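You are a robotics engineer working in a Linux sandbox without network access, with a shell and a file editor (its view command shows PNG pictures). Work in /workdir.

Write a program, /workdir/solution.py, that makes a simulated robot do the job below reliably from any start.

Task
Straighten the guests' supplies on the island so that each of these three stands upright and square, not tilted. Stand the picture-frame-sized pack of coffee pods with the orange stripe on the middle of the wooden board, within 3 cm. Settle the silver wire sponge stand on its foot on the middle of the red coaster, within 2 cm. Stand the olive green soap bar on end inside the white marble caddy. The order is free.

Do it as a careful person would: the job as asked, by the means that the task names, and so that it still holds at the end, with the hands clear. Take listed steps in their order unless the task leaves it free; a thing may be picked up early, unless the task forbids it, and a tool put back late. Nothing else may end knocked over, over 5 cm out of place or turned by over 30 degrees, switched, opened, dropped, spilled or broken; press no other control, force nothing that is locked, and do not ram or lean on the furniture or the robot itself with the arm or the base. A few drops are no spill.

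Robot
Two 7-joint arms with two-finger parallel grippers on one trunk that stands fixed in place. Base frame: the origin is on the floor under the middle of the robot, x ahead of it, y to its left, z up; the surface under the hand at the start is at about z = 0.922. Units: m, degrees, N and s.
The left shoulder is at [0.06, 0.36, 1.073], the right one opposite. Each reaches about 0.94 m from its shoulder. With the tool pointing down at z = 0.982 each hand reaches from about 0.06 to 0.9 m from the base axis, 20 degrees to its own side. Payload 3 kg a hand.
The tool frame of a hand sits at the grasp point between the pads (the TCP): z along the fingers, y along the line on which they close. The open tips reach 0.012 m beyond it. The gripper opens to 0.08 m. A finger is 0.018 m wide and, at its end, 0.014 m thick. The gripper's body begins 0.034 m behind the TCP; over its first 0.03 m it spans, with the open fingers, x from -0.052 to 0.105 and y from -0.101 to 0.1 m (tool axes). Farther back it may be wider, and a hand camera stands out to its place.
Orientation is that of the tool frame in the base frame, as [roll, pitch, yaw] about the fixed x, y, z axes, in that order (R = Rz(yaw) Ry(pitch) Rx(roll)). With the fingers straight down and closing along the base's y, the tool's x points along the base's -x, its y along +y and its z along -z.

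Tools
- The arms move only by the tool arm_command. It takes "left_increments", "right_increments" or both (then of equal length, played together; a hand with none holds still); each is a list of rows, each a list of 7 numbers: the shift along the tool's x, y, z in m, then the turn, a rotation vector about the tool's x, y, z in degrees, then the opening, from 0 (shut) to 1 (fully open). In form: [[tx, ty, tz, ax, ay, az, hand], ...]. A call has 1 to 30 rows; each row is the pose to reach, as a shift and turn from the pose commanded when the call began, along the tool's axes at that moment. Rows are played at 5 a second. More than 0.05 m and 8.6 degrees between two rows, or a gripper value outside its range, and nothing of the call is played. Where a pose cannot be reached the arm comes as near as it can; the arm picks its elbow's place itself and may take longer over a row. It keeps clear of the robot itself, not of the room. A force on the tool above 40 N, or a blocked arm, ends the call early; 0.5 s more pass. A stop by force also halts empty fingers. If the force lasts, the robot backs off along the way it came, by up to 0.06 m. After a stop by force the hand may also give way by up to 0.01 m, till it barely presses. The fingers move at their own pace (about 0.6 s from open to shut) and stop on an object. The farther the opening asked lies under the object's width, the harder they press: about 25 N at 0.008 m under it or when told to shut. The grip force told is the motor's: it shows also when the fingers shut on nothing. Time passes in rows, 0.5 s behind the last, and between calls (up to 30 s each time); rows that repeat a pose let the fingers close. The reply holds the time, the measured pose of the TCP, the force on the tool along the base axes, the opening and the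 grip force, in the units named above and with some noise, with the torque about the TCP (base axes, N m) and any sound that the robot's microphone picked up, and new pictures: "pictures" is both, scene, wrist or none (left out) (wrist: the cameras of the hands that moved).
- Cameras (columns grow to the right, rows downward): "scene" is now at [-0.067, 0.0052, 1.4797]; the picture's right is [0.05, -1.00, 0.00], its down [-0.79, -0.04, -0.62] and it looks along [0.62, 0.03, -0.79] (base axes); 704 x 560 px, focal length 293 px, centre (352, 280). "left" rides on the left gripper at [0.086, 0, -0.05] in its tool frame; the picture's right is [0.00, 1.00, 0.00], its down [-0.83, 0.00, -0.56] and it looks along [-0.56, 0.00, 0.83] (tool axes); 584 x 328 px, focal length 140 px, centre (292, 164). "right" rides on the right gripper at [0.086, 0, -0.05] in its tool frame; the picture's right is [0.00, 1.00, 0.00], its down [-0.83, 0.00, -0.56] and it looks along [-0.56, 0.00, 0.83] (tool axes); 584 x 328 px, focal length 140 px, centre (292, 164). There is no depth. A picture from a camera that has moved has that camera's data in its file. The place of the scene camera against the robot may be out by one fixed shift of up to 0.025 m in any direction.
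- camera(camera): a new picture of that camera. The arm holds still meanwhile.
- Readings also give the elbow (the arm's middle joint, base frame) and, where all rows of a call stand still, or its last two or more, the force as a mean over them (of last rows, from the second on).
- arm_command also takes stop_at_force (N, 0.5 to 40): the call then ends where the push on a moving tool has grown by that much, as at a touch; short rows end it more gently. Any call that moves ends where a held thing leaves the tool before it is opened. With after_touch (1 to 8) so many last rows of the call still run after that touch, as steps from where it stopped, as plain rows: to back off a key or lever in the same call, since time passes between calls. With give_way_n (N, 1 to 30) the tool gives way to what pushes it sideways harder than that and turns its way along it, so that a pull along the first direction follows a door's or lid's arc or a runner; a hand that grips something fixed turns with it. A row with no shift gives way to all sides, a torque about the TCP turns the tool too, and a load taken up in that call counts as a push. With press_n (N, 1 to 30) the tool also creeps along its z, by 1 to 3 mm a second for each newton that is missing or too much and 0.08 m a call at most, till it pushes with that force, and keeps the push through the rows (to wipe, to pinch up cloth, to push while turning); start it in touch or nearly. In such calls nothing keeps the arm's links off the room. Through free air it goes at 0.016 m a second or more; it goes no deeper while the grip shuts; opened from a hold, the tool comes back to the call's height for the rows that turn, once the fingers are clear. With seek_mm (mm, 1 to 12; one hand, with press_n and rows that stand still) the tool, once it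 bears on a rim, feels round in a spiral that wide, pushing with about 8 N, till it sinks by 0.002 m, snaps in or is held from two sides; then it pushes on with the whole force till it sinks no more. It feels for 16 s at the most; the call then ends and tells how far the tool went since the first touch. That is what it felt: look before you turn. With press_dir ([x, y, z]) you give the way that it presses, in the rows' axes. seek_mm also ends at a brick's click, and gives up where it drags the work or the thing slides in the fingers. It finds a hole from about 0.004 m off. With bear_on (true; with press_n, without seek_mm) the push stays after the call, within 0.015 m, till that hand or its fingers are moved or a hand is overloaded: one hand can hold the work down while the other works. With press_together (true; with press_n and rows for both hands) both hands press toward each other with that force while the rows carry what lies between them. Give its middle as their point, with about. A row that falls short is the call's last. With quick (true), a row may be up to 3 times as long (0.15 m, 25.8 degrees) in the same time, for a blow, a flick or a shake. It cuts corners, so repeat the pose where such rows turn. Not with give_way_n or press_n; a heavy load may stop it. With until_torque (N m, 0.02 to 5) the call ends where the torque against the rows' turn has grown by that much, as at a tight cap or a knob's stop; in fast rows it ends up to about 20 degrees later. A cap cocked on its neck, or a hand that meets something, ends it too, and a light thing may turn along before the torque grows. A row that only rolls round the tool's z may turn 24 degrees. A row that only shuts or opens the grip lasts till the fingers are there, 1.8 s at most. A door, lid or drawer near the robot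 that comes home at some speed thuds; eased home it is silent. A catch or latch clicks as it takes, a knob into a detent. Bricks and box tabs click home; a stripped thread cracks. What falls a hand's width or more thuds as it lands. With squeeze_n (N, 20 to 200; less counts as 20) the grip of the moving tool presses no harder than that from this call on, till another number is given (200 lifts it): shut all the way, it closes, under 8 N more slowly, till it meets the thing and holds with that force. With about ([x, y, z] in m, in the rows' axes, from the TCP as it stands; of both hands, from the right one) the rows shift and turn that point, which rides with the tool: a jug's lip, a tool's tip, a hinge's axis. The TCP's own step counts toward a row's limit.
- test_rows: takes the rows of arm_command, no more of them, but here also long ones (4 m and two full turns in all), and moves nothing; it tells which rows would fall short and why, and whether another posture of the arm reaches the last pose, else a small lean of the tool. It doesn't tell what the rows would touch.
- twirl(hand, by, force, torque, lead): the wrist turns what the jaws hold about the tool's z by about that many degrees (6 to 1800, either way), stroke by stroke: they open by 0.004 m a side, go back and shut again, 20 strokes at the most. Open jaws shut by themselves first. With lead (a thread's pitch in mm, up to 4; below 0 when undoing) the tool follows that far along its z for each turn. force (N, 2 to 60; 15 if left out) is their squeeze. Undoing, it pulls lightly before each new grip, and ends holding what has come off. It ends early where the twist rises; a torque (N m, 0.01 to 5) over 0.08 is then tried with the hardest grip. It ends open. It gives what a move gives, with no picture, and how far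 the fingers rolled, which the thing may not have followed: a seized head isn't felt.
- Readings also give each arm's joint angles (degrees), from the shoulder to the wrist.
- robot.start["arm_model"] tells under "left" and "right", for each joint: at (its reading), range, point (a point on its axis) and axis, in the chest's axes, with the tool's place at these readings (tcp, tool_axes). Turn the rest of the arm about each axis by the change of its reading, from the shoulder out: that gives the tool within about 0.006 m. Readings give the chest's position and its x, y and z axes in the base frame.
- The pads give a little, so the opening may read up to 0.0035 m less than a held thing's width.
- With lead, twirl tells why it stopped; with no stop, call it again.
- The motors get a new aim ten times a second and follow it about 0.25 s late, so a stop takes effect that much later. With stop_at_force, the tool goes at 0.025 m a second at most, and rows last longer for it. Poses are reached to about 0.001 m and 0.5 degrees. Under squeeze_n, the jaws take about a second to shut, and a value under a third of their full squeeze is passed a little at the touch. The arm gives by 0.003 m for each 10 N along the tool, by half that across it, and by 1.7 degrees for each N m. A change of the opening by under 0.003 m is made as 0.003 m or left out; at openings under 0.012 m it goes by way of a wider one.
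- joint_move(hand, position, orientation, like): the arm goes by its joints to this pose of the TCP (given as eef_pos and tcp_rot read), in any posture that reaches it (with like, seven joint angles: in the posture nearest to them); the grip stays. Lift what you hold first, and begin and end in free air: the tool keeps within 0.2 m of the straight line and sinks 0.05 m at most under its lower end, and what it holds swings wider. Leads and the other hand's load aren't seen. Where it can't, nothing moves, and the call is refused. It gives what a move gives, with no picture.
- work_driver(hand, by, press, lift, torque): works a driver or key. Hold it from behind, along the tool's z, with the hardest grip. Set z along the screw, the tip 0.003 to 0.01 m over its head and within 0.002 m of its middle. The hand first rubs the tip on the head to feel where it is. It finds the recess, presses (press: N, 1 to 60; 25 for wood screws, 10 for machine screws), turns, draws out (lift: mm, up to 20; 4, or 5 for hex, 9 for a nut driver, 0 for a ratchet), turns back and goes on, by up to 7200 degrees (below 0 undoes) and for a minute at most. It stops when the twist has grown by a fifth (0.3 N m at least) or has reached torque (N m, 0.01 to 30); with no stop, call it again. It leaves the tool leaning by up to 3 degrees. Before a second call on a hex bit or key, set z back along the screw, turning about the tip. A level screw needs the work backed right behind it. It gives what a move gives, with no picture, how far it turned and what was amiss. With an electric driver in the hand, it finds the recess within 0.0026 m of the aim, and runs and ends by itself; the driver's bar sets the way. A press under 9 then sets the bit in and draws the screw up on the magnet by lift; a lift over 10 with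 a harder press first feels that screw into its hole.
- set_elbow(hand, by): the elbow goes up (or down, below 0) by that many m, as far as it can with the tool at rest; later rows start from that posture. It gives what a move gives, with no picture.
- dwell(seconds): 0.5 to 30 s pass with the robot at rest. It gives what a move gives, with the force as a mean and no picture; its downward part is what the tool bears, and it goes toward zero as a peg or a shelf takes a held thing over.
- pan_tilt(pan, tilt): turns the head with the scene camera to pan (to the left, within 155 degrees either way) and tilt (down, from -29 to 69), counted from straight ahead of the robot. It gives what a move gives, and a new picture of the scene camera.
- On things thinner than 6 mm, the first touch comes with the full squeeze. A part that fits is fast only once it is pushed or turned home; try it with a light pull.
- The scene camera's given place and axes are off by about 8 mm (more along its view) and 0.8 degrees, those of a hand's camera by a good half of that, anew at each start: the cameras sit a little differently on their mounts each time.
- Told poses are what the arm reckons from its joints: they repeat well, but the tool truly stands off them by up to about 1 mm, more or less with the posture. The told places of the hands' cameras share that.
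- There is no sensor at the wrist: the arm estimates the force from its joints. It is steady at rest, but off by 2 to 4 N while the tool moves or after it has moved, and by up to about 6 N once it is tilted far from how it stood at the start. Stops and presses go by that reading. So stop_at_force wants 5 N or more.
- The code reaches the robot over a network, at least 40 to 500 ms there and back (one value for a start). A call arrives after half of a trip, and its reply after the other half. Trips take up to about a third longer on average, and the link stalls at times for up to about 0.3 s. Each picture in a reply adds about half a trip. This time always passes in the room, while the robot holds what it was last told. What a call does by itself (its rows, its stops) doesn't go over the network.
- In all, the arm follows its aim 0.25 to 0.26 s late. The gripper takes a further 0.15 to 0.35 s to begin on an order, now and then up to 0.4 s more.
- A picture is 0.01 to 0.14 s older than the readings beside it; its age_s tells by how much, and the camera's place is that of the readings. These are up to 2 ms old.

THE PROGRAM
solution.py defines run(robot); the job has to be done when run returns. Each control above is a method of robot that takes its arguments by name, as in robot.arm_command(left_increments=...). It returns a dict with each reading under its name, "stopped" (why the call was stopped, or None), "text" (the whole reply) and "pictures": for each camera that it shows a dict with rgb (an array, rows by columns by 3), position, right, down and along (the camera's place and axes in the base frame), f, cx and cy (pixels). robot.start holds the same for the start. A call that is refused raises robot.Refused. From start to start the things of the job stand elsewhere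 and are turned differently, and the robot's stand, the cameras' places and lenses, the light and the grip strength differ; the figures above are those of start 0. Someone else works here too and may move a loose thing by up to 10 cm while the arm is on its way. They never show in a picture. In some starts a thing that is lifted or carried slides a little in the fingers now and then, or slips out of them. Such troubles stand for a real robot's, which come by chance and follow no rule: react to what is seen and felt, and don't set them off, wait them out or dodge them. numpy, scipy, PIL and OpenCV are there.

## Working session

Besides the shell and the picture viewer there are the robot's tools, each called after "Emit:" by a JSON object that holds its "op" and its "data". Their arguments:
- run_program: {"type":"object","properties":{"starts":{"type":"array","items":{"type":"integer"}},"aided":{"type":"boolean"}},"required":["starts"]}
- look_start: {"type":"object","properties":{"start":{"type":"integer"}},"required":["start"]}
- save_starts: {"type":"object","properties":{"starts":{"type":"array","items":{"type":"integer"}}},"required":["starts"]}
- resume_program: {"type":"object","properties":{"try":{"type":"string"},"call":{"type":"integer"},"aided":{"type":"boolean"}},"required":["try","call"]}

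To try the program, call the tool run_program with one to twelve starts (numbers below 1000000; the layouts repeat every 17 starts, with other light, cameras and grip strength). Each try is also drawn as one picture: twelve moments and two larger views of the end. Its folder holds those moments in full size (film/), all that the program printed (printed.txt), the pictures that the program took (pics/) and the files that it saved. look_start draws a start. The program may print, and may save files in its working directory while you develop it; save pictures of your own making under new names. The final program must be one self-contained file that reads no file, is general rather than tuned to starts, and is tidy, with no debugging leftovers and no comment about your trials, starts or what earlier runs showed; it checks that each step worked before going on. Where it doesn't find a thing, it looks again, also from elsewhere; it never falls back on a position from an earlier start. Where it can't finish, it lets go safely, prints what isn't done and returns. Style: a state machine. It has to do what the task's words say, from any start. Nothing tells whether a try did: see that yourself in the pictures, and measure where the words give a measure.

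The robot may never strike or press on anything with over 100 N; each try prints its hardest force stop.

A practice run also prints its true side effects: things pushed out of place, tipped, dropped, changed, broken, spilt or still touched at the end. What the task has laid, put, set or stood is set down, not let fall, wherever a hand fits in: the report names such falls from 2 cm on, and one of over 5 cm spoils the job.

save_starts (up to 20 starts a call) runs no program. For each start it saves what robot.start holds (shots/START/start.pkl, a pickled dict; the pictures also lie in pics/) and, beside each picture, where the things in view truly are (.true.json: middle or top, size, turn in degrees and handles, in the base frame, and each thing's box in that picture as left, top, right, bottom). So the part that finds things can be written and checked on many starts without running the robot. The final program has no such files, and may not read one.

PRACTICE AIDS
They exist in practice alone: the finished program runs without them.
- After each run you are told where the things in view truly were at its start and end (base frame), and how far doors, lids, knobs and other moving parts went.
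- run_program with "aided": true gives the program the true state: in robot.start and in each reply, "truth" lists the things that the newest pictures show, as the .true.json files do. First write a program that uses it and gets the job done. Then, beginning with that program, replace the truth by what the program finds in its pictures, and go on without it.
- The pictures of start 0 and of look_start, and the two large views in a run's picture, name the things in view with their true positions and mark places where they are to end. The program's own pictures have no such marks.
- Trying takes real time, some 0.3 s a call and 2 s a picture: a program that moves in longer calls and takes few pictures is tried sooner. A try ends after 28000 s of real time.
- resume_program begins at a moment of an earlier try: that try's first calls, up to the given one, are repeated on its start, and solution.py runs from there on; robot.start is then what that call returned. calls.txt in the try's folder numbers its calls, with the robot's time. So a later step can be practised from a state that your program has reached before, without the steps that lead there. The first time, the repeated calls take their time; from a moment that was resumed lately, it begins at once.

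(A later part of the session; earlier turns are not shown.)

Emit:
{"op": "run_program", "data": {"starts": [17,18,19,20,21,24,26,27,28,29,31,33], "aided": true}}

```text
start 17: the program ran to its end; ended at 158 s after 115 calls; force stops 0; side effects: soap bar tipped; picture: runs/005_start17/film.png
truly, at the start (base frame, m): pack of refillable pods middle [0.319, -0.012, 1.004], turned -90.0 degrees; serving board top [0.527, -0.179, 0.944], turned -90.0 degrees; wire sponge stand middle [0.342, -0.143, 1.014], turned -13.0 degrees; silicone coaster middle [0.274, 0.117, 0.924], turned -32.0 degrees; olive soap bar middle [0.369, 0.342, 0.968], turned -136.0 degrees; marble caddy well top [0.647, 0.091, 0.929], turned -90.0 degrees; wooden board middle [0.527, -0.179, 0.933], turned -90.0 degrees; bottle stopper middle [0.661, 0.143, 0.983], turned -96.0 degrees; bottle stopper middle [0.63, 0.112, 0.975], turned -96.0 degrees; marble caddy middle [0.647, 0.091, 0.985], turned -90.0 degrees; sprung end of the grey-tipped tension rod middle [0.35, 0.467, 0.93], slid to -0.0 (shut 0.0, open 0.05); sprung end of the white-tipped tension rod middle [0.592, -0.419, 0.885], slid to -0.0 (shut 0.0, open 0.05)
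truly, at the end (base frame, m): pack of refillable pods middle [0.528, -0.18, 1.026], turned -90.0 degrees; serving board top [0.527, -0.179, 0.944], turned -90.0 degrees; wire sponge stand middle [0.27, 0.129, 1.019], turned -33.0 degrees; silicone coaster middle [0.274, 0.117, 0.924], turned -32.0 degrees; olive soap bar middle [0.466, 0.239, 0.936], turned -100.0 degrees; marble caddy well top [0.647, 0.091, 0.929], turned -90.0 degrees; sprung end of the grey-tipped tension rod middle [0.35, 0.467, 0.93], slid to -0.0 (shut 0.0, open 0.05); wooden board middle [0.527, -0.179, 0.933], turned -90.0 degrees; white-tipped tension rod middle [0.403, -0.419, 0.885], turned 0.0 degrees; hand towel middle [0.575, 0.598, 0.933], its own corners [[0.487, 0.46, 0.925], [0.494, 0.457, 0.93], [0.501, 0.459, 0.936], [0.488, 0.475, 0.941]], 26% lying open; grey-tipped tension rod middle [0.35, 0.655, 0.93], turned -90.0 degrees; sprung end of the white-tipped tension rod middle [0.592, -0.419, 0.885], slid to -0.0 (shut 0.0, open 0.05)
truly, parts that move: sprung end of the grey-tipped tension rod slides from 0 (shut) to 50 (open) mm: -0 at the start, -0 to -0 on the way, -0 at the end; sprung end of the white-tipped tension rod slides from 0 (shut) to 50 (open) mm: -0 at the start, -0 to -0 on the way, -0 at the end; right island drawer slides from 0 (shut) to 300 (open) mm: 0 at the start, 0 to 0 on the way, 0 at the end; left island drawer slides from 0 (shut) to 300 (open) mm: 0 at the start, 0 to 0 on the way, 0 at the end

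start 18: the program ran to its end; ended at 151 s after 108 calls; force stops 0; side effects: none; picture: runs/005_start18/film.png
truly, at the start (base frame, m): pack of refillable pods middle [0.391, 0.196, 1.004], turned -90.0 degrees; serving board top [0.556, -0.135, 0.944], turned -174.0 degrees; wire sponge stand middle [0.306, 0.118, 1.014], turned 6.0 degrees; silicone coaster middle [0.301, 0.35, 0.924], turned -142.0 degrees; olive soap bar middle [0.441, 0.299, 0.968], turned -166.0 degrees; marble caddy well top [0.647, 0.141, 0.929], turned -90.0 degrees; wooden board middle [0.556, -0.135, 0.933], turned -174.0 degrees; sprung end of the grey-tipped tension rod middle [0.35, 0.517, 0.93], slid to -0.0 (shut 0.0, open 0.05); marble caddy middle [0.647, 0.141, 0.985], turned -90.0 degrees; bottle stopper middle [0.63, 0.162, 0.975], turned -96.0 degrees; bottle stopper middle [0.661, 0.193, 0.983], turned -96.0 degrees; hand towel middle [0.575, 0.648, 0.933], its own corners [[0.487, 0.51, 0.925], [0.494, 0.507, 0.93], [0.501, 0.509, 0.936], [0.488, 0.525, 0.941]], 26% lying open; grey-tipped tension rod middle [0.35, 0.705, 0.93], turned -90.0 degrees
truly, at the end (base frame, m): pack of refillable pods middle [0.555, -0.136, 1.026], turned -84.0 degrees; serving board top [0.556, -0.135, 0.944], turned -174.0 degrees; wire sponge stand middle [0.301, 0.362, 1.019], turned -53.0 degrees; silicone coaster middle [0.301, 0.35, 0.924], turned -142.0 degrees; olive soap bar middle [0.647, 0.113, 0.975], turned -180.0 degrees; sprung end of the grey-tipped tension rod middle [0.35, 0.517, 0.93], slid to -0.0 (shut 0.0, open 0.05); white-tipped tension rod middle [0.403, -0.369, 0.885], turned 0.0 degrees; wooden board middle [0.556, -0.135,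 0.933], turned -174.0 degrees; sprung end of the white-tipped tension rod middle [0.592, -0.369, 0.885], slid to -0.0 (shut 0.0, open 0.05); bottle stopper middle [0.661, 0.193, 0.983], turned -96.0 degrees; bottle stopper middle [0.63, 0.162, 0.975], turned -96.0 degrees; hand towel middle [0.575, 0.648, 0.933], its own corners [[0.487, 0.51, 0.925], [0.494, 0.507, 0.93], [0.501, 0.509, 0.936], [0.488, 0.525, 0.941]], 26% lying open
truly, parts that move: sprung end of the grey-tipped tension rod slides from 0 (shut) to 50 (open) mm: -0 at the start, -0 to -0 on the way, -0 at the end; sprung end of the white-tipped tension rod slides from 0 (shut) to 50 (open) mm: -0 at the start, -0 to -0 on the way, -0 at the end; right island drawer slides from 0 (shut) to 300 (open) mm: 0 at the start, 0 to 0 on the way, 0 at the end; left island drawer slides from 0 (shut) to 300 (open) mm: 0 at the start, 0 to 0 on the way, 0 at the end

start 19: the program ran to its end; ended at 130 s after 88 calls; force stops 0; side effects: none; picture: runs/005_start19/film.png
truly, at the start (base frame, m): pack of refillable pods middle [0.49, 0.071, 1.004], turned -90.0 degrees; serving board top [0.426, -0.209, 0.944], turned -90.0 degrees; wire sponge stand middle [0.236, -0.187, 1.014], turned -132.0 degrees; silicone coaster middle [0.37, 0.06, 0.924], turned -35.0 degrees; olive soap bar middle [0.187, 0.18, 0.968], turned -96.0 degrees; marble caddy well top [0.596, 0.041, 0.929], turned -90.0 degrees; wooden board middle [0.426, -0.209, 0.933], turned -90.0 degrees; bottle stopper middle [0.61, 0.093, 0.983], turned -96.0 degrees; bottle stopper middle [0.579, 0.062, 0.975], turned -96.0 degrees; marble caddy middle [0.596, 0.041, 0.985], turned -90.0 degrees; sprung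 end of the white-tipped tension rod middle [0.542, -0.469, 0.885], slid to -0.0 (shut 0.0, open 0.05); white-tipped tension rod middle [0.353, -0.469, 0.885], turned 0.0 degrees; hand towel middle [0.739, 0.349, 0.928], its own corners [[0.651, 0.067, 0.925], [0.654, 0.067, 0.931], [0.657, 0.624, 0.931], [0.654, 0.627, 0.925]], 53% lying open; sprung end of the grey-tipped tension rod middle [0.3, 0.417, 0.93], slid to -0.0 (shut 0.0, open 0.05); hand towel middle [0.525, 0.549, 0.933], its own corners [[0.436, 0.41, 0.925], [0.444, 0.407, 0.93], [0.451, 0.409, 0.936], [0.438, 0.425, 0.941]], 26% lying open
truly, at the end (base frame, m): pack of refillable pods middle [0.426, -0.21, 1.026], turned -90.0 degrees; serving board top [0.427, -0.209, 0.944], turned -90.0 degrees; wire sponge stand middle [0.236, -0.187, 1.014], turned -132.0 degrees; silicone coaster middle [0.37, 0.06, 0.924], turned -35.0 degrees; olive soap bar middle [0.596, 0.013, 0.975], turned 180.0 degrees; wooden board middle [0.427, -0.209, 0.933], turned -90.0 degrees; sprung end of the grey-tipped tension rod middle [0.3, 0.417, 0.93], slid to -0.0 (shut 0.0, open 0.05); hand towel middle [0.525, 0.549, 0.933], its own corners [[0.436, 0.41, 0.925], [0.444, 0.407, 0.93], [0.451, 0.409, 0.936], [0.438, 0.425, 0.941]], 26% lying open; grey-tipped tension rod middle [0.3, 0.605, 0.93], turned -90.0 degrees; white-tipped tension rod middle [0.353, -0.469, 0.885], turned 0.0 degrees; sprung end of the white-tipped tension rod middle [0.542, -0.469, 0.885], slid to -0.0 (shut 0.0, open 0.05)
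truly, parts that move: sprung end of the white-tipped tension rod slides from 0 (shut) to 50 (open) mm: -0 at the start, -0 to -0 on the way, -0 at the end; sprung end of the grey-tipped tension rod slides from 0 (shut) to 50 (open) mm: -0 at the start, -0 to -0 on the way, -0 at the end; right island drawer slides from 0 (shut) to 300 (open) mm: 0 at the start, 0 to 0 on the way, 0 at the end; left island drawer slides from 0 (shut) to 300 (open) mm: 0 at the start, 0 to 0 on the way, 0 at the end

start 20: the program ran to its end; ended at 115 s after 87 calls; force stops 0; side effects: none; picture: runs/005_start20/film.png
truly, at the start (base frame, m): pack of refillable pods middle [0.474, 0.159, 1.004], turned -90.0 degrees; serving board top [0.481, -0.258, 0.944], turned -175.0 degrees; wire sponge stand middle [0.27, 0.075, 1.014], turned 39.0 degrees; silicone coaster middle [0.28, 0.251, 0.924], turned 85.0 degrees; olive soap bar middle [0.581, 0.372, 0.968], turned 171.0 degrees; marble caddy well top [0.597, 0.091, 0.929], turned -90.0 degrees; marble caddy middle [0.597, 0.091, 0.985], turned -90.0 degrees; bottle stopper middle [0.58, 0.112, 0.975], turned -96.0 degrees; sprung end of the grey-tipped tension rod middle [0.3, 0.467, 0.93], slid to -0.0 (shut 0.0, open 0.05); bottle stopper middle [0.611, 0.143, 0.983], turned -96.0 degrees; wooden board middle [0.481, -0.258, 0.933], turned -175.0 degrees; hand towel middle [0.525, 0.598, 0.933], its own corners [[0.437, 0.46, 0.925], [0.444, 0.457, 0.93], [0.451, 0.459, 0.936], [0.438, 0.475, 0.941]], 26% lying open; grey-tipped tension rod middle [0.3, 0.655, 0.93], turned -90.0 degrees; right island drawer middle [0.331, -0.021, 0.784], slid to 0.0 (shut 0.0, open 0.3)
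truly, at the end (base frame, m): pack of refillable pods middle [0.482, -0.258, 1.026], turned -85.0 degrees; serving board top [0.481, -0.258, 0.944], turned -175.0 degrees; wire sponge stand middle [0.271, 0.26, 1.019], turned -5.0 degrees; silicone coaster middle [0.28, 0.251, 0.924], turned 85.0 degrees; olive soap bar middle [0.597, 0.063, 0.975], turned -180.0 degrees; marble caddy well top [0.597, 0.091, 0.929], turned -90.0 degrees; wooden board middle [0.481, -0.258, 0.933], turned -175.0 degrees; sprung end of the grey-tipped tension rod middle [0.3, 0.467, 0.93], slid to -0.0 (shut 0.0, open 0.05); white-tipped tension rod middle [0.353, -0.419, 0.885], turned 0.0 degrees; hand towel middle [0.525, 0.598, 0.933], its own corners [[0.437, 0.46, 0.925], [0.444, 0.457, 0.93], [0.451, 0.459, 0.936], [0.438, 0.475, 0.941]], 26% lying open; sprung end of the white-tipped tension rod middle [0.542, -0.419, 0.885], slid to -0.0 (shut 0.0, open 0.05); bottle stopper middle [0.611, 0.143, 0.983], turned -96.0 degrees; grey-tipped tension rod middle [0.3, 0.655, 0.93], turned -90.0 degrees; bottle stopper middle [0.58, 0.112, 0.975], turned -96.0 degrees
truly, parts that move: sprung end of the grey-tipped tension rod slides from 0 (shut) to 50 (open) mm: -0 at the start, -0 to -0 on the way, -0 at the end; right island drawer slides from 0 (shut) to 300 (open) mm: 0 at the start, 0 to 0 on the way, 0 at the end; sprung end of the white-tipped tension rod slides from 0 (shut) to 50 (open) mm: -0 at the start, -0 to -0 on the way, -0 at the end; left island drawer slides from 0 (shut) to 300 (open) mm: 0 at the start, 0 to 0 on the way, 0 at the end

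start 21: the program ran to its end; ended at 119 s after 94 calls; force stops 0; side effects: soap bar tipped; picture: runs/005_start21/film.png
truly, at the start (base frame, m): pack of refillable pods middle [0.257, 0.123, 1.004], turned -90.0 degrees; serving board top [0.538, -0.26, 0.944], turned 88.0 degrees; wire sponge stand middle [0.308, -0.18, 1.014], turned -50.0 degrees; silicone coaster middle [0.343, 0.271, 0.924], turned -77.0 degrees; olive soap bar middle [0.39, 0.042, 0.968], turned -7.0 degrees; marble caddy well top [0.646, 0.041, 0.929], turned -90.0 degrees; wooden board middle [0.538, -0.26, 0.933], turned 88.0 degrees; bottle stopper middle [0.66, 0.093, 0.983], turned -96.0 degrees; bottle stopper middle [0.629, 0.062, 0.975], turned -96.0 degrees; marble caddy middle [0.646, 0.041, 0.985], turned -90.0 degrees; sprung end of the grey-tipped tension rod middle [0.35, 0.417, 0.93], slid to -0.0 (shut 0.0, open 0.05)
truly, at the end (base frame, m): pack of refillable pods middle [0.538, -0.259, 1.026], turned -92.0 degrees; serving board top [0.538, -0.26, 0.944], turned 89.0 degrees; wire sponge stand middle [0.348, 0.281, 1.019], turned -77.0 degrees; silicone coaster middle [0.343, 0.271, 0.924], turned -77.0 degrees; olive soap bar middle [0.637, 0.041, 1.019], turned -18.0 degrees; sprung end of the grey-tipped tension rod middle [0.35, 0.417, 0.93], slid to -0.0 (shut 0.0, open 0.05); wooden board middle [0.538, -0.26, 0.933], turned 89.0 degrees; hand towel middle [0.575, 0.549, 0.933], its own corners [[0.486, 0.41, 0.925], [0.494, 0.407, 0.93], [0.501, 0.409, 0.936], [0.488, 0.425, 0.941]], 26% lying open; grey-tipped tension rod middle [0.35, 0.605, 0.93], turned -90.0 degrees; white-tipped tension rod middle [0.403, -0.469, 0.885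], turned 0.0 degrees; sprung end of the white-tipped tension rod middle [0.592, -0.469, 0.885], slid to -0.0 (shut 0.0, open 0.05)
truly, parts that move: sprung end of the grey-tipped tension rod slides from 0 (shut) to 50 (open) mm: -0 at the start, -0 to -0 on the way, -0 at the end; sprung end of the white-tipped tension rod slides from 0 (shut) to 50 (open) mm: -0 at the start, -0 to -0 on the way, -0 at the end; right island drawer slides from 0 (shut) to 300 (open) mm: 0 at the start, 0 to 0 on the way, 0 at the end; left island drawer slides from 0 (shut) to 300 (open) mm: 0 at the start, 0 to 0 on the way, 0 at the end

start 24: the program ran to its end; ended at 103 s after 87 calls; force stops 0; side effects: none; picture: runs/005_start24/film.png
truly, at the start (base frame, m): pack of refillable pods middle [0.357, 0.13, 1.004], turned -90.0 degrees; serving board top [0.437, -0.201, 0.944], turned 93.0 degrees; wire sponge stand middle [0.215, 0.072, 1.014], turned 51.0 degrees; silicone coaster middle [0.271, 0.191, 0.924], turned 157.0 degrees; olive soap bar middle [0.549, 0.378, 0.968], turned 142.0 degrees; marble caddy well top [0.596, 0.091, 0.929], turned -90.0 degrees; marble caddy middle [0.596, 0.091, 0.985], turned -90.0 degrees; bottle stopper middle [0.579, 0.112, 0.975], turned -96.0 degrees; bottle stopper middle [0.61, 0.143, 0.983], turned -96.0 degrees; wooden board middle [0.437, -0.201, 0.933], turned 93.0 degrees; hand towel middle [0.525, 0.599, 0.933], its own corners [[0.436, 0.46, 0.925], [0.444, 0.457, 0.93], [0.451, 0.459, 0.936], [0.438, 0.475, 0.941]], 26% lying open; sprung end of the grey-tipped tension rod middle [0.3, 0.467, 0.93], slid to -0.0 (shut 0.0, open 0.05); hand towel middle [0.739, 0.399, 0.928], its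 own corners [[0.651, 0.117, 0.925], [0.654, 0.117, 0.931], [0.657, 0.674, 0.931], [0.654, 0.677, 0.925]], 53% lying open; grey-tipped tension rod middle [0.3, 0.655, 0.93], turned -90.0 degrees
truly, at the end (base frame, m): pack of refillable pods middle [0.437, -0.201, 1.026], turned -87.0 degrees; serving board top [0.437, -0.201, 0.944], turned 93.0 degrees; wire sponge stand middle [0.26, 0.186, 1.019], turned 67.0 degrees; silicone coaster middle [0.271, 0.191, 0.924], turned 157.0 degrees; olive soap bar middle [0.594, 0.062, 0.975], turned -180.0 degrees; wooden board middle [0.437, -0.201, 0.933], turned 93.0 degrees; sprung end of the grey-tipped tension rod middle [0.3, 0.467, 0.93], slid to -0.0 (shut 0.0, open 0.05); white-tipped tension rod middle [0.353, -0.419, 0.885], turned 0.0 degrees; hand towel middle [0.525, 0.599, 0.933], its own corners [[0.436, 0.46, 0.925], [0.444, 0.457, 0.93], [0.451, 0.459, 0.936], [0.438, 0.475, 0.941]], 26% lying open; sprung end of the white-tipped tension rod middle [0.542, -0.419, 0.885], slid to -0.0 (shut 0.0, open 0.05); bottle stopper middle [0.61, 0.143, 0.983], turned -96.0 degrees; grey-tipped tension rod middle [0.3, 0.655, 0.93], turned -90.0 degrees; bottle stopper middle [0.579, 0.112, 0.975], turned -96.0 degrees
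truly, parts that move: sprung end of the grey-tipped tension rod slides from 0 (shut) to 50 (open) mm: -0 at the start, -0 to -0 on the way, -0 at the end; sprung end of the white-tipped tension rod slides from 0 (shut) to 50 (open) mm: -0 at the start, -0 to -0 on the way, -0 at the end; right island drawer slides from 0 (shut) to 300 (open) mm: 0 at the start, 0 to 0 on the way, 0 at the end; left island drawer slides from 0 (shut) to 300 (open) mm: 0 at the start, 0 to 0 on the way, 0 at the end

start 26: the program ran to its end; ended at 113 s after 88 calls; force stops 0; side effects: none; picture: runs/005_start26/film.png
truly, at the start (base frame, m): pack of refillable pods middle [0.363, 0.335, 1.004], turned -90.0 degrees; serving board top [0.402, -0.137, 0.944], turned -88.0 degrees; wire sponge stand middle [0.369, 0.133, 1.014], turned 139.0 degrees; silicone coaster middle [0.236, 0.231, 0.924], turned 124.0 degrees; olive soap bar middle [0.493, 0.384, 0.968], turned 122.0 degrees; marble caddy well top [0.596, 0.141, 0.929], turned -90.0 degrees; marble caddy middle [0.596, 0.141, 0.985], turned -90.0 degrees; bottle stopper middle [0.579, 0.162, 0.975], turned -96.0 degrees; bottle stopper middle [0.61, 0.193, 0.983], turned -96.0 degrees; sprung end of the grey-tipped tension rod middle [0.3, 0.517, 0.93], slid to -0.0 (shut 0.0, open 0.05); wooden board middle [0.402, -0.137, 0.933], turned -88.0 degrees; grey-tipped tension rod middle [0.3, 0.705, 0.93], turned -90.0 degrees; hand towel middle [0.525, 0.649, 0.933], its own corners [[0.436, 0.51, 0.925], [0.444, 0.507, 0.93], [0.451, 0.509, 0.936], [0.438, 0.525, 0.941]], 26% lying open
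truly, at the end (base frame, m): pack of refillable pods middle [0.402, -0.137, 1.026], turned -88.0 degrees; serving board top [0.402, -0.137, 0.944], turned -88.0 degrees; wire sponge stand middle [0.234, 0.219, 1.019], turned 124.0 degrees; silicone coaster middle [0.236, 0.231, 0.924], turned 124.0 degrees; olive soap bar middle [0.594, 0.112, 0.975], turned -180.0 degrees; sprung end of the grey-tipped tension rod middle [0.3, 0.517, 0.93], slid to -0.0 (shut 0.0, open 0.05); wooden board middle [0.402, -0.137, 0.933], turned -88.0 degrees; white-tipped tension rod middle [0.353, -0.369, 0.885], turned 0.0 degrees; sprung end of the white-tipped tension rod middle [0.542, -0.369, 0.885], slid to -0.0 (shut 0.0, open 0.05); bottle stopper middle [0.61, 0.193, 0.983], turned -96.0 degrees; bottle stopper middle [0.579, 0.162, 0.975], turned -96.0 degrees; hand towel middle [0.525, 0.649, 0.933], its own corners [[0.436, 0.51, 0.925], [0.444, 0.507, 0.93], [0.451, 0.509, 0.936], [0.438, 0.525, 0.941]], 26% lying open; marble caddy middle [0.596, 0.141, 0.985], turned -90.0 degrees
truly, parts that move: sprung end of the grey-tipped tension rod slides from 0 (shut) to 50 (open) mm: -0 at the start, -0 to -0 on the way, -0 at the end; sprung end of the white-tipped tension rod slides from 0 (shut) to 50 (open) mm: -0 at the start, -0 to -0 on the way, -0 at the end; left island drawer slides from 0 (shut) to 300 (open) mm: 0 at the start, 0 to 0 on the way, 0 at the end; right island drawer slides from 0 (shut) to 300 (open) mm: 0 at the start, 0 to 0 on the way, 0 at the end

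start 27: the program ran to its end; ended at 122 s after 88 calls; force stops 0; side effects: none; picture: runs/005_start27/film.png
truly, at the start (base frame, m): pack of refillable pods middle [0.54, 0.077, 1.004], turned -90.0 degrees; serving board top [0.611, -0.271, 0.944], turned 154.0 degrees; wire sponge stand middle [0.259, -0.147, 1.014], turned 98.0 degrees; silicone coaster middle [0.436, 0.004, 0.924], turned -149.0 degrees; olive soap bar middle [0.444, 0.281, 0.968], turned 104.0 degrees; wooden board middle [0.611, -0.271, 0.933], turned 154.0 degrees; bottle stopper middle [0.661, 0.093, 0.983], turned -96.0 degrees; bottle stopper middle [0.63, 0.062, 0.975], turned -96.0 degrees; marble caddy middle [0.647, 0.041, 0.985], turned -90.0 degrees; hand towel middle [0.789, 0.349, 0.928], its own corners [[0.701, 0.067, 0.925], [0.704, 0.067, 0.931], [0.707, 0.624, 0.931], [0.705, 0.626, 0.925]], 53% lying open; sprung end of the grey-tipped tension rod middle [0.35, 0.417, 0.93], slid to -0.0 (shut 0.0, open 0.05); right island drawer middle [0.381, -0.071, 0.784], slid to 0.0 (shut 0.0, open 0.3); hand towel middle [0.575, 0.548, 0.933], its own corners [[0.487, 0.41, 0.925], [0.494, 0.407, 0.93], [0.501, 0.409, 0.936], [0.488, 0.425, 0.941]], 26% lying open; sprung end of the white-tipped tension rod middle [0.592, -0.469, 0.885], slid to -0.0 (shut 0.0, open 0.05); white-tipped tension rod middle [0.403, -0.469, 0.885], turned 0.0 degrees
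truly, at the end (base frame, m): pack of refillable pods middle [0.611, -0.271, 1.026], turned -116.0 degrees; serving board top [0.611, -0.271, 0.944], turned 154.0 degrees; wire sponge stand middle [0.433, -0.007, 1.019], turned 121.0 degrees; silicone coaster middle [0.436, 0.004, 0.924], turned -149.0 degrees; olive soap bar middle [0.646, 0.014, 0.975], turned -180.0 degrees; sprung end of the grey-tipped tension rod middle [0.35, 0.417, 0.93], slid to -0.0 (shut 0.0, open 0.05); wooden board middle [0.611, -0.271, 0.933], turned 154.0 degrees; hand towel middle [0.575, 0.548, 0.933], its own corners [[0.487, 0.41, 0.925], [0.494, 0.407, 0.93], [0.501, 0.409, 0.936], [0.488, 0.425, 0.941]], 26% lying open; grey-tipped tension rod middle [0.35, 0.605, 0.93], turned -90.0 degrees; white-tipped tension rod middle [0.403, -0.469, 0.885], turned 0.0 degrees; sprung end of the white-tipped tension rod middle [0.592, -0.469, 0.885], slid to -0.0 (shut 0.0, open 0.05)
truly, parts that move: sprung end of the grey-tipped tension rod slides from 0 (shut) to 50 (open) mm: -0 at the start, -0 to -0 on the way, -0 at the end; right island drawer slides from 0 (shut) to 300 (open) mm: 0 at the start, 0 to 0 on the way, 0 at the end; sprung end of the white-tipped tension rod slides from 0 (shut) to 50 (open) mm: -0 at the start, -0 to -0 on the way, -0 at the end; left island drawer slides from 0 (shut) to 300 (open) mm: 0 at the start, 0 to 0 on the way, 0 at the end

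start 28: the program crashed; ended at 77 s after 68 calls; force stops 0; side effects: none; picture: runs/005_start28/film.png
truly, at the start (base frame, m): pack of refillable pods middle [0.206, 0.1, 1.004], turned -90.0 degrees; serving board top [0.479, -0.18, 0.944], turned 11.0 degrees; wire sponge stand middle [0.223, -0.114, 1.014], turned 70.0 degrees; silicone coaster middle [0.286, 0.304, 0.924], turned 117.0 degrees; olive soap bar middle [0.347, 0.059, 0.968], turned -31.0 degrees; marble caddy well top [0.597, 0.091, 0.929], turned -90.0 degrees; bottle stopper middle [0.611, 0.143, 0.983], turned -96.0 degrees; bottle stopper middle [0.58, 0.112, 0.975], turned -96.0 degrees; wooden board middle [0.479, -0.18, 0.933], turned 11.0 degrees; marble caddy middle [0.597, 0.091, 0.985], turned -90.0 degrees; hand towel middle [0.739, 0.399, 0.928], its own corners [[0.651, 0.117, 0.925], [0.654, 0.117, 0.931], [0.657, 0.674, 0.931], [0.655, 0.676, 0.925]], 53% lying open; sprung end of the grey-tipped tension rod middle [0.3, 0.467, 0.93], slid to -0.0 (shut 0.0, open 0.05); sprung end of the white-tipped tension rod middle [0.542, -0.419, 0.885], slid to -0.0 (shut 0.0, open 0.05); hand towel middle [0.525, 0.598, 0.933], its own corners [[0.437, 0.46, 0.925], [0.444, 0.457, 0.93], [0.451, 0.459, 0.936], [0.438, 0.475, 0.941]], 26% lying open
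truly, at the end (base frame, m): pack of refillable pods middle [0.479, -0.18, 1.026], turned -79.0 degrees; serving board top [0.479, -0.18, 0.944], turned 11.0 degrees; wire sponge stand middle [0.284, 0.293, 1.019], turned 117.0 degrees; silicone coaster middle [0.286, 0.304, 0.924], turned 117.0 degrees; olive soap bar middle [0.347, 0.059, 0.968], turned -31.0 degrees; sprung end of the grey-tipped tension rod middle [0.3, 0.467, 0.93], slid to -0.0 (shut 0.0, open 0.05); bottle stopper middle [0.611, 0.143, 0.983], turned -96.0 degrees; bottle stopper middle [0.58, 0.112, 0.975], turned -96.0 degrees; grey-tipped tension rod middle [0.3, 0.655, 0.93], turned -90.0 degrees; marble caddy middle [0.597, 0.091, 0.985], turned -90.0 degrees; hand towel middle [0.525, 0.598, 0.933], its own corners [[0.437, 0.46, 0.925], [0.444, 0.457, 0.93], [0.451, 0.459, 0.936], [0.438, 0.475, 0.941]], 26% lying open; left island drawer middle [0.331, 0.538, 0.784], slid to 0.0 (shut 0.0, open 0.3)
truly, parts that move: sprung end of the grey-tipped tension rod slides from 0 (shut) to 50 (open) mm: -0 at the start, -0 to -0 on the way, -0 at the end; sprung end of the white-tipped tension rod slides from 0 (shut) to 50 (open) mm: -0 at the start, -0 to -0 on the way, -0 at the end; right island drawer slides from 0 (shut) to 300 (open) mm: 0 at the start, 0 to 0 on the way, 0 at the end; left island drawer slides from 0 (shut) to 300 (open) mm: 0 at the start, 0 to 0 on the way, 0 at the end
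Traceback (most recent call last):
  File "solution.py", line 505, in run
    try: go(rig,robot)
         ~~^^^^^^^^^^^
  File "solution.py", line 524, in go
    log('down',rig.move(h,tool,step=.015)); rig.look(tag='at '+t.name)
               ~~~~~~~~^^^^^^^^^^^^^^^^^^
  File "solution.py", line 324, in move
    return self.play({hand: paced(self.line(hand, *targets), step)}, **options)
           ~~~~~~~~~^^^^^^^^^^^^^^^^^^^^^^^^^^^^^^^^^^^^^^^^^^^^^^^^^^^^^^^^^^^
  File "solution.py", line 311, in play
    self.reading = self.robot.arm_command(**rows, **options)
                   ~~~~~~~~~~~~~~~~~~~~~~^^^^^^^^^^^^^^^^^^^
Refused: row 1 steps farther than a row can; nothing moved

start 29: the program ran to its end; ended at 117 s after 88 calls; force stops 0; side effects: none; picture: runs/005_start29/film.png
truly, at the start (base frame, m): pack of refillable pods middle [0.599, 0.017, 1.004], turned -90.0 degrees; serving board top [0.696, -0.263, 0.944], turned 18.0 degrees; wire sponge stand middle [0.405, 0.003, 1.014], turned 36.0 degrees; silicone coaster middle [0.383, 0.23, 0.924], turned -55.0 degrees; olive soap bar middle [0.681, 0.172, 0.968], turned 75.0 degrees; marble caddy well top [0.747, 0.041, 0.929], turned -90.0 degrees; sprung end of the grey-tipped tension rod middle [0.45, 0.417, 0.93], slid to -0.0 (shut 0.0, open 0.05); wooden board middle [0.696, -0.263, 0.933], turned 18.0 degrees; marble caddy middle [0.747, 0.041, 0.985], turned -90.0 degrees; bottle stopper middle [0.73, 0.062, 0.975], turned -96.0 degrees; bottle stopper middle [0.761, 0.093, 0.983], turned -96.0 degrees; hand towel middle [0.675, 0.548, 0.933], its own corners [[0.587, 0.41, 0.925], [0.594, 0.407, 0.93], [0.601, 0.409, 0.936], [0.588, 0.425, 0.941]], 26% lying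 open; grey-tipped tension rod middle [0.45, 0.605, 0.93], turned -90.0 degrees; sprung end of the white-tipped tension rod middle [0.692, -0.469, 0.885], slid to -0.0 (shut 0.0, open 0.05); left island drawer middle [0.481, 0.488, 0.784], slid to 0.0 (shut 0.0, open 0.3)
truly, at the end (base frame, m): pack of refillable pods middle [0.696, -0.264, 1.026], turned -72.0 degrees; serving board top [0.696, -0.263, 0.944], turned 18.0 degrees; wire sponge stand middle [0.369, 0.231, 1.019], turned 36.0 degrees; silicone coaster middle [0.383, 0.23, 0.924], turned -55.0 degrees; olive soap bar middle [0.747, 0.014, 0.975], turned -180.0 degrees; sprung end of the grey-tipped tension rod middle [0.45, 0.417, 0.93], slid to -0.0 (shut 0.0, open 0.05); grey-tipped tension rod middle [0.45, 0.605, 0.93], turned -90.0 degrees; white-tipped tension rod middle [0.503, -0.469, 0.885], turned 0.0 degrees; wooden board middle [0.696, -0.263, 0.933], turned 18.0 degrees; hand towel middle [0.675, 0.548, 0.933], its own corners [[0.587, 0.41, 0.925], [0.594, 0.407, 0.93], [0.601, 0.409, 0.936], [0.588, 0.425, 0.941]], 26% lying open
truly, parts that move: sprung end of the grey-tipped tension rod slides from 0 (shut) to 50 (open) mm: -0 at the start, -0 to -0 on the way, -0 at the end; sprung end of the white-tipped tension rod slides from 0 (shut) to 50 (open) mm: -0 at the start, -0 to -0 on the way, -0 at the end; left island drawer slides from 0 (shut) to 300 (open) mm: 0 at the start, 0 to 0 on the way, 0 at the end; right island drawer slides from 0 (shut) to 300 (open) mm: 0 at the start, 0 to 0 on the way, 0 at the end

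start 31: the program ran to its end; ended at 105 s after 87 calls; force stops 0; side effects: none; picture: runs/005_start31/film.png
truly, at the start (base frame, m): pack of refillable pods middle [0.394, 0.16, 1.004], turned -90.0 degrees; serving board top [0.527, -0.131, 0.944], turned -13.0 degrees; wire sponge stand middle [0.271, 0.166, 1.014], turned 171.0 degrees; silicone coaster middle [0.429, 0.36, 0.924], turned 86.0 degrees; olive soap bar middle [0.536, 0.121, 0.968], turned -100.0 degrees; marble caddy well top [0.647, 0.141, 0.929], turned -90.0 degrees; wooden board middle [0.527, -0.131, 0.933], turned -13.0 degrees; sprung end of the grey-tipped tension rod middle [0.35, 0.517, 0.93], slid to -0.0 (shut 0.0, open 0.05); bottle stopper middle [0.63, 0.162, 0.975], turned -96.0 degrees; bottle stopper middle [0.661, 0.193, 0.983], turned -96.0 degrees; marble caddy middle [0.647, 0.141, 0.985], turned -90.0 degrees; sprung end of the white-tipped tension rod middle [0.592, -0.369, 0.885], slid to -0.0 (shut 0.0, open 0.05); hand towel middle [0.575, 0.648, 0.933], its own corners [[0.487, 0.51, 0.925], [0.494, 0.507, 0.93], [0.501, 0.509, 0.936], [0.488, 0.525, 0.941]], 26% lying open; grey-tipped tension rod middle [0.35, 0.705, 0.93], turned -90.0 degrees
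truly, at the end (base frame, m): pack of refillable pods middle [0.527, -0.131, 1.026], turned -103.0 degrees; serving board top [0.527, -0.131, 0.944], turned -13.0 degrees; wire sponge stand middle [0.437, 0.352, 1.019], turned 176.0 degrees; silicone coaster middle [0.429, 0.36, 0.924], turned 86.0 degrees; olive soap bar middle [0.646, 0.113, 0.975], turned 180.0 degrees; sprung end of the grey-tipped tension rod middle [0.35, 0.517, 0.93], slid to -0.0 (shut 0.0, open 0.05); white-tipped tension rod middle [0.403, -0.369, 0.885], turned 0.0 degrees; wooden board middle [0.527, -0.131, 0.933], turned -13.0 degrees; sprung end of the white-tipped tension rod middle [0.592, -0.369, 0.885], slid to -0.0 (shut 0.0, open 0.05); bottle stopper middle [0.661, 0.193, 0.983], turned -96.0 degrees; bottle stopper middle [0.63, 0.162, 0.975], turned -96.0 degrees; hand towel middle [0.575, 0.648, 0.933], its own corners [[0.487, 0.51, 0.925], [0.494, 0.507, 0.93], [0.501, 0.509, 0.936], [0.488, 0.525, 0.941]], 26% lying open
truly, parts that move: sprung end of the grey-tipped tension rod slides from 0 (shut) to 50 (open) mm: -0 at the start, -0 to -0 on the way, -0 at the end; sprung end of the white-tipped tension rod slides from 0 (shut) to 50 (open) mm: -0 at the start, -0 to -0 on the way, -0 at the end; right island drawer slides from 0 (shut) to 300 (open) mm: 0 at the start, 0 to 0 on the way, 0 at the end; left island drawer slides from 0 (shut) to 300 (open) mm: 0 at the start, 0 to 0 on the way, 0 at the end

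start 33: the program ran to its end; ended at 149 s after 108 calls; force stops 0; side effects: none; picture: runs/005_start33/film.png
truly, at the start (base frame, m): pack of refillable pods middle [0.44, 0.073, 1.004], turned -90.0 degrees; serving board top [0.411, -0.236, 0.944], turned 28.0 degrees; wire sponge stand middle [0.355, 0.024, 1.014], turned 3.0 degrees; silicone coaster middle [0.244, 0.195, 0.924], turned 173.0 degrees; olive soap bar middle [0.61, 0.225, 0.968], turned -76.0 degrees; marble caddy well top [0.597, 0.041, 0.929], turned -90.0 degrees; wooden board middle [0.411, -0.236, 0.933], turned 28.0 degrees; marble caddy middle [0.597, 0.041, 0.985], turned -90.0 degrees; bottle stopper middle [0.58, 0.062, 0.975], turned -96.0 degrees; sprung end of the grey-tipped tension rod middle [0.3, 0.417, 0.93], slid to -0.0 (shut 0.0, open 0.05); bottle stopper middle [0.611, 0.093, 0.983], turned -96.0 degrees; hand towel middle [0.525, 0.548, 0.933], its own corners [[0.437, 0.41, 0.925], [0.444, 0.407, 0.93], [0.451, 0.409, 0.936], [0.438, 0.425, 0.941]], 26% lying open; hand towel middle [0.739, 0.349, 0.928], its own corners [[0.651, 0.067, 0.925], [0.654, 0.067, 0.931], [0.657, 0.624, 0.931], [0.655, 0.626, 0.925]], 53% lying open; sprung end of the white-tipped tension rod middle [0.542, -0.469, 0.885], slid to -0.0 (shut 0.0, open 0.05)
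truly, at the end (base frame, m): pack of refillable pods middle [0.411, -0.236, 1.026], turned -62.0 degrees; serving board top [0.411, -0.236, 0.944], turned 28.0 degrees; wire sponge stand middle [0.236, 0.204, 1.019], turned -8.0 degrees; silicone coaster middle [0.244, 0.195, 0.924], turned 173.0 degrees; olive soap bar middle [0.597, 0.014, 0.975], turned 0.0 degrees; wooden board middle [0.411, -0.236, 0.933], turned 28.0 degrees; sprung end of the grey-tipped tension rod middle [0.3, 0.417, 0.93], slid to -0.0 (shut 0.0, open 0.05); hand towel middle [0.525, 0.548, 0.933], its own corners [[0.437, 0.41, 0.925], [0.444, 0.407, 0.93], [0.451, 0.409, 0.936], [0.438, 0.425, 0.941]], 26% lying open; grey-tipped tension rod middle [0.3, 0.605, 0.93], turned -90.0 degrees; white-tipped tension rod middle [0.353, -0.469, 0.885], turned 0.0 degrees; sprung end of the white-tipped tension rod middle [0.542, -0.469, 0.885], slid to -0.0 (shut 0.0, open 0.05)
truly, parts that move: sprung end of the grey-tipped tension rod slides from 0 (shut) to 50 (open) mm: -0 at the start, -0 to -0 on the way, -0 at the end; sprung end of the white-tipped tension rod slides from 0 (shut) to 50 (open) mm: -0 at the start, -0 to -0 on the way, -0 at the end; right island drawer slides from 0 (shut) to 300 (open) mm: 0 at the start, 0 to 0 on the way, 0 at the end; left island drawer slides from 0 (shut) to 300 (open) mm: 0 at the start, 0 to 0 on the way, 0 at the end
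```

```bash
cd /workdir; grep -E 'MOVED|NO PATH|carry False|travel False|down False|^False' runs/005_*/log.txt | sed 's/the commanded pose is now the measured one//; s/runs.005_//' | cut -c1-170; grep -h 'in hand' runs/005_*/log.txt | awk '{gsub(/[\[\]]/,""); if ($3*$3+$4*$4+$5*$5>6e-6) print}'; grep -h -A1 'carry False' runs/005_*/log.txt | grep name | cut -c1-140; tail -n 3 runs/005_start28/log.txt | cut -c1-200; grep -h ^ik runs/005_start{19,28,29}/log.txt; grep -h 'lower' runs/005_*/log.txt | sed 's/.*row \([0-9]*\) .*got/\1/' | tr '\n' ' '
```

```text
start17/log.txt:carry False stopped in row 11 (left hand): the held thing left the tool;  0.0006 [-0.0446614   0.18747667  0.0309    ]
start17/log.txt:carry False stopped in row 10 (left hand): the held thing left the tool;  0.0035 [ 0.0836 -0.1484  0.0306]
start18/log.txt:carry False stopped in row 12 (left hand): the held thing left the tool;  0.0 [ 0.0922 -0.1718  0.0764]
start19/log.txt:travel False
start19/log.txt:down False
start21/log.txt:travel False
start21/log.txt:carry False stopped in row 15 (left hand): the held thing left the tool;  0.0 [ 0.2456 -0.0282  0.1417]
start28/log.txt:travel False
start33/log.txt:carry False stopped in row 14 (left hand): the held thing left the tool;  0.0 [-0.1179 -0.1048  0.0486]
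in hand 0.1466 0.2493 0.0296
{'name': 'wire sponge stand', 'centre': [0.31, -0.014, 1.014], 'size': [0.079, 0.077, 0.185], 'yaw': -24.0, 'tilt': 0, 'foot_top_z': [0.922,
{'name': 'olive soap bar', 'centre': [0.466, 0.239, 0.936], 'size': [0.062, 0.028, 0.092], 'yaw': -100.0, 'tilt': 90, 'foot_top_z': [0.922, 
{'name': 'olive soap bar', 'centre': [0.528, 0.142, 0.968], 'size': [0.062, 0.028, 0.092], 'yaw': 172.0, 'tilt': 0, 'foot_top_z': [0.922, 1.
{'name': 'olive soap bar', 'centre': [0.637, 0.041, 1.019], 'size': [0.062, 0.028, 0.092], 'yaw': -18.0, 'tilt': 47, 'foot_top_z': [0.967, 1
{'name': 'olive soap bar', 'centre': [0.481, 0.145, 0.968], 'size': [0.062, 0.028, 0.092], 'yaw': -26.0, 'tilt': 0, 'foot_top_z': [0.922, 1.
after {'name': 'wire sponge stand', 'centre': [0.284, 0.293, 1.019], 'size': [0.079, 0.077, 0.185], 'yaw': 117.0, 'tilt': 0, 'foot_top_z': [0.927, 1.112]} [0.283 0.292 0.927]
[('soap bar', 'left', np.float64(4.66), 0)]
travel False
ik [[ 43.  14.  -0. 101.   0.  65. -47.]] [28.3, 14.3, 16.7, 101.4, -4.5, 64.7, -43.9]
ik [[ 71.   7.  -0. 107.  -0.  65. -61.]] [44.6, -2.4, 22.3, 103.4, 0.6, 80.0, -59.8]
ik [[ 77.   5.  -0. 122.   0.  52.  -7.]] [28.5, 8.3, 49.4, 122.1, -8.2, 52.6, -1.1]
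ik [[ 70.  -9.   0. 130.  -0.  59. -20.]] [36.3, -11.0, 32.1, 130.2, 6.6, 59.3, -25.3]
ik [[ 61. -49.   0. 159.  -0.  70.  -9.]] [27.1, -56.2, 28.5, 157.9, 24.3, 76.2, -32.3]
ik [[ 34.  24.   0.  87.  -0.  69. -56.]] [29.3, 23.7, 5.5, 87.0, -2.1, 69.5, -55.1]
ik [[ 46. -13.  -0. 131.   0.  62. -98.]] [41.0, -13.0, 4.4, 131.4, 0.9, 61.5, -99.4]
ik [[ 14.  21.  -0. 100.  12.  59. -97.]] [17.3, 21.1, -3.1, 100.1, 12.8, 59.7, -97.2]
14 [ 0.0007 -0.0004  0.0005] 14 [0.0001 0.0004 0.0001] 12 [-0.0001 -0.0004  0.0002] 13 [-0.0002 -0.0003 -0.0002] 12 [0.0003 0.0003 0.0001] 13 [ 0.0001 -0.0005 -0.    ] lower True None [-0.0002  0.0002 -0.0076] 13 [0.0003 0.0002 0.0001] 13 [ 0.0005 -0.0003 -0.0001] 13 [-0.0001  0.      0.    ] 13 [0.0004 0.     0.0002] 12 [-0.0002  0.0003  0.0006] 12 [ 0.      0.0004 -0.0005] 12 [ 0.     -0.0001  0.0006] 14 [-0.0005 -0.0002 -0.0002] 13 [-0.0003  0.0002  0.0006] 15 [ 0.0001 -0.0003 -0.0003] 13 [ 0.0003 -0.0005 -0.0004] 13 [-0.0007 -0.0004  0.0006] 13 [ 0.0002 -0.     -0.0003] 13 [-0.0001 -0.0003  0.0005] 13 [-0.0002  0.0002  0.0005] 13 [-0.0003  0.0001 -0.0003] 14 [ 0.0004 -0.0001  0.0001] 14 [-0.0001 -0.0001 -0.    ] 13 [-0.0007  0.0004 -0.0006] 13 [0.0001 0.0001 0.0001] 14 [ 0.0001 -0.     -0.0004] 12 [ 0.0003 -0.      0.0001] 13 [-0.0001  0.0002  0.0001] 15 [-0.0001  0.     -0.0004] 13 [ 0.0001 -0.0005  0.0003] 13 [-0.0001  0.0001  0.0004] 
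```

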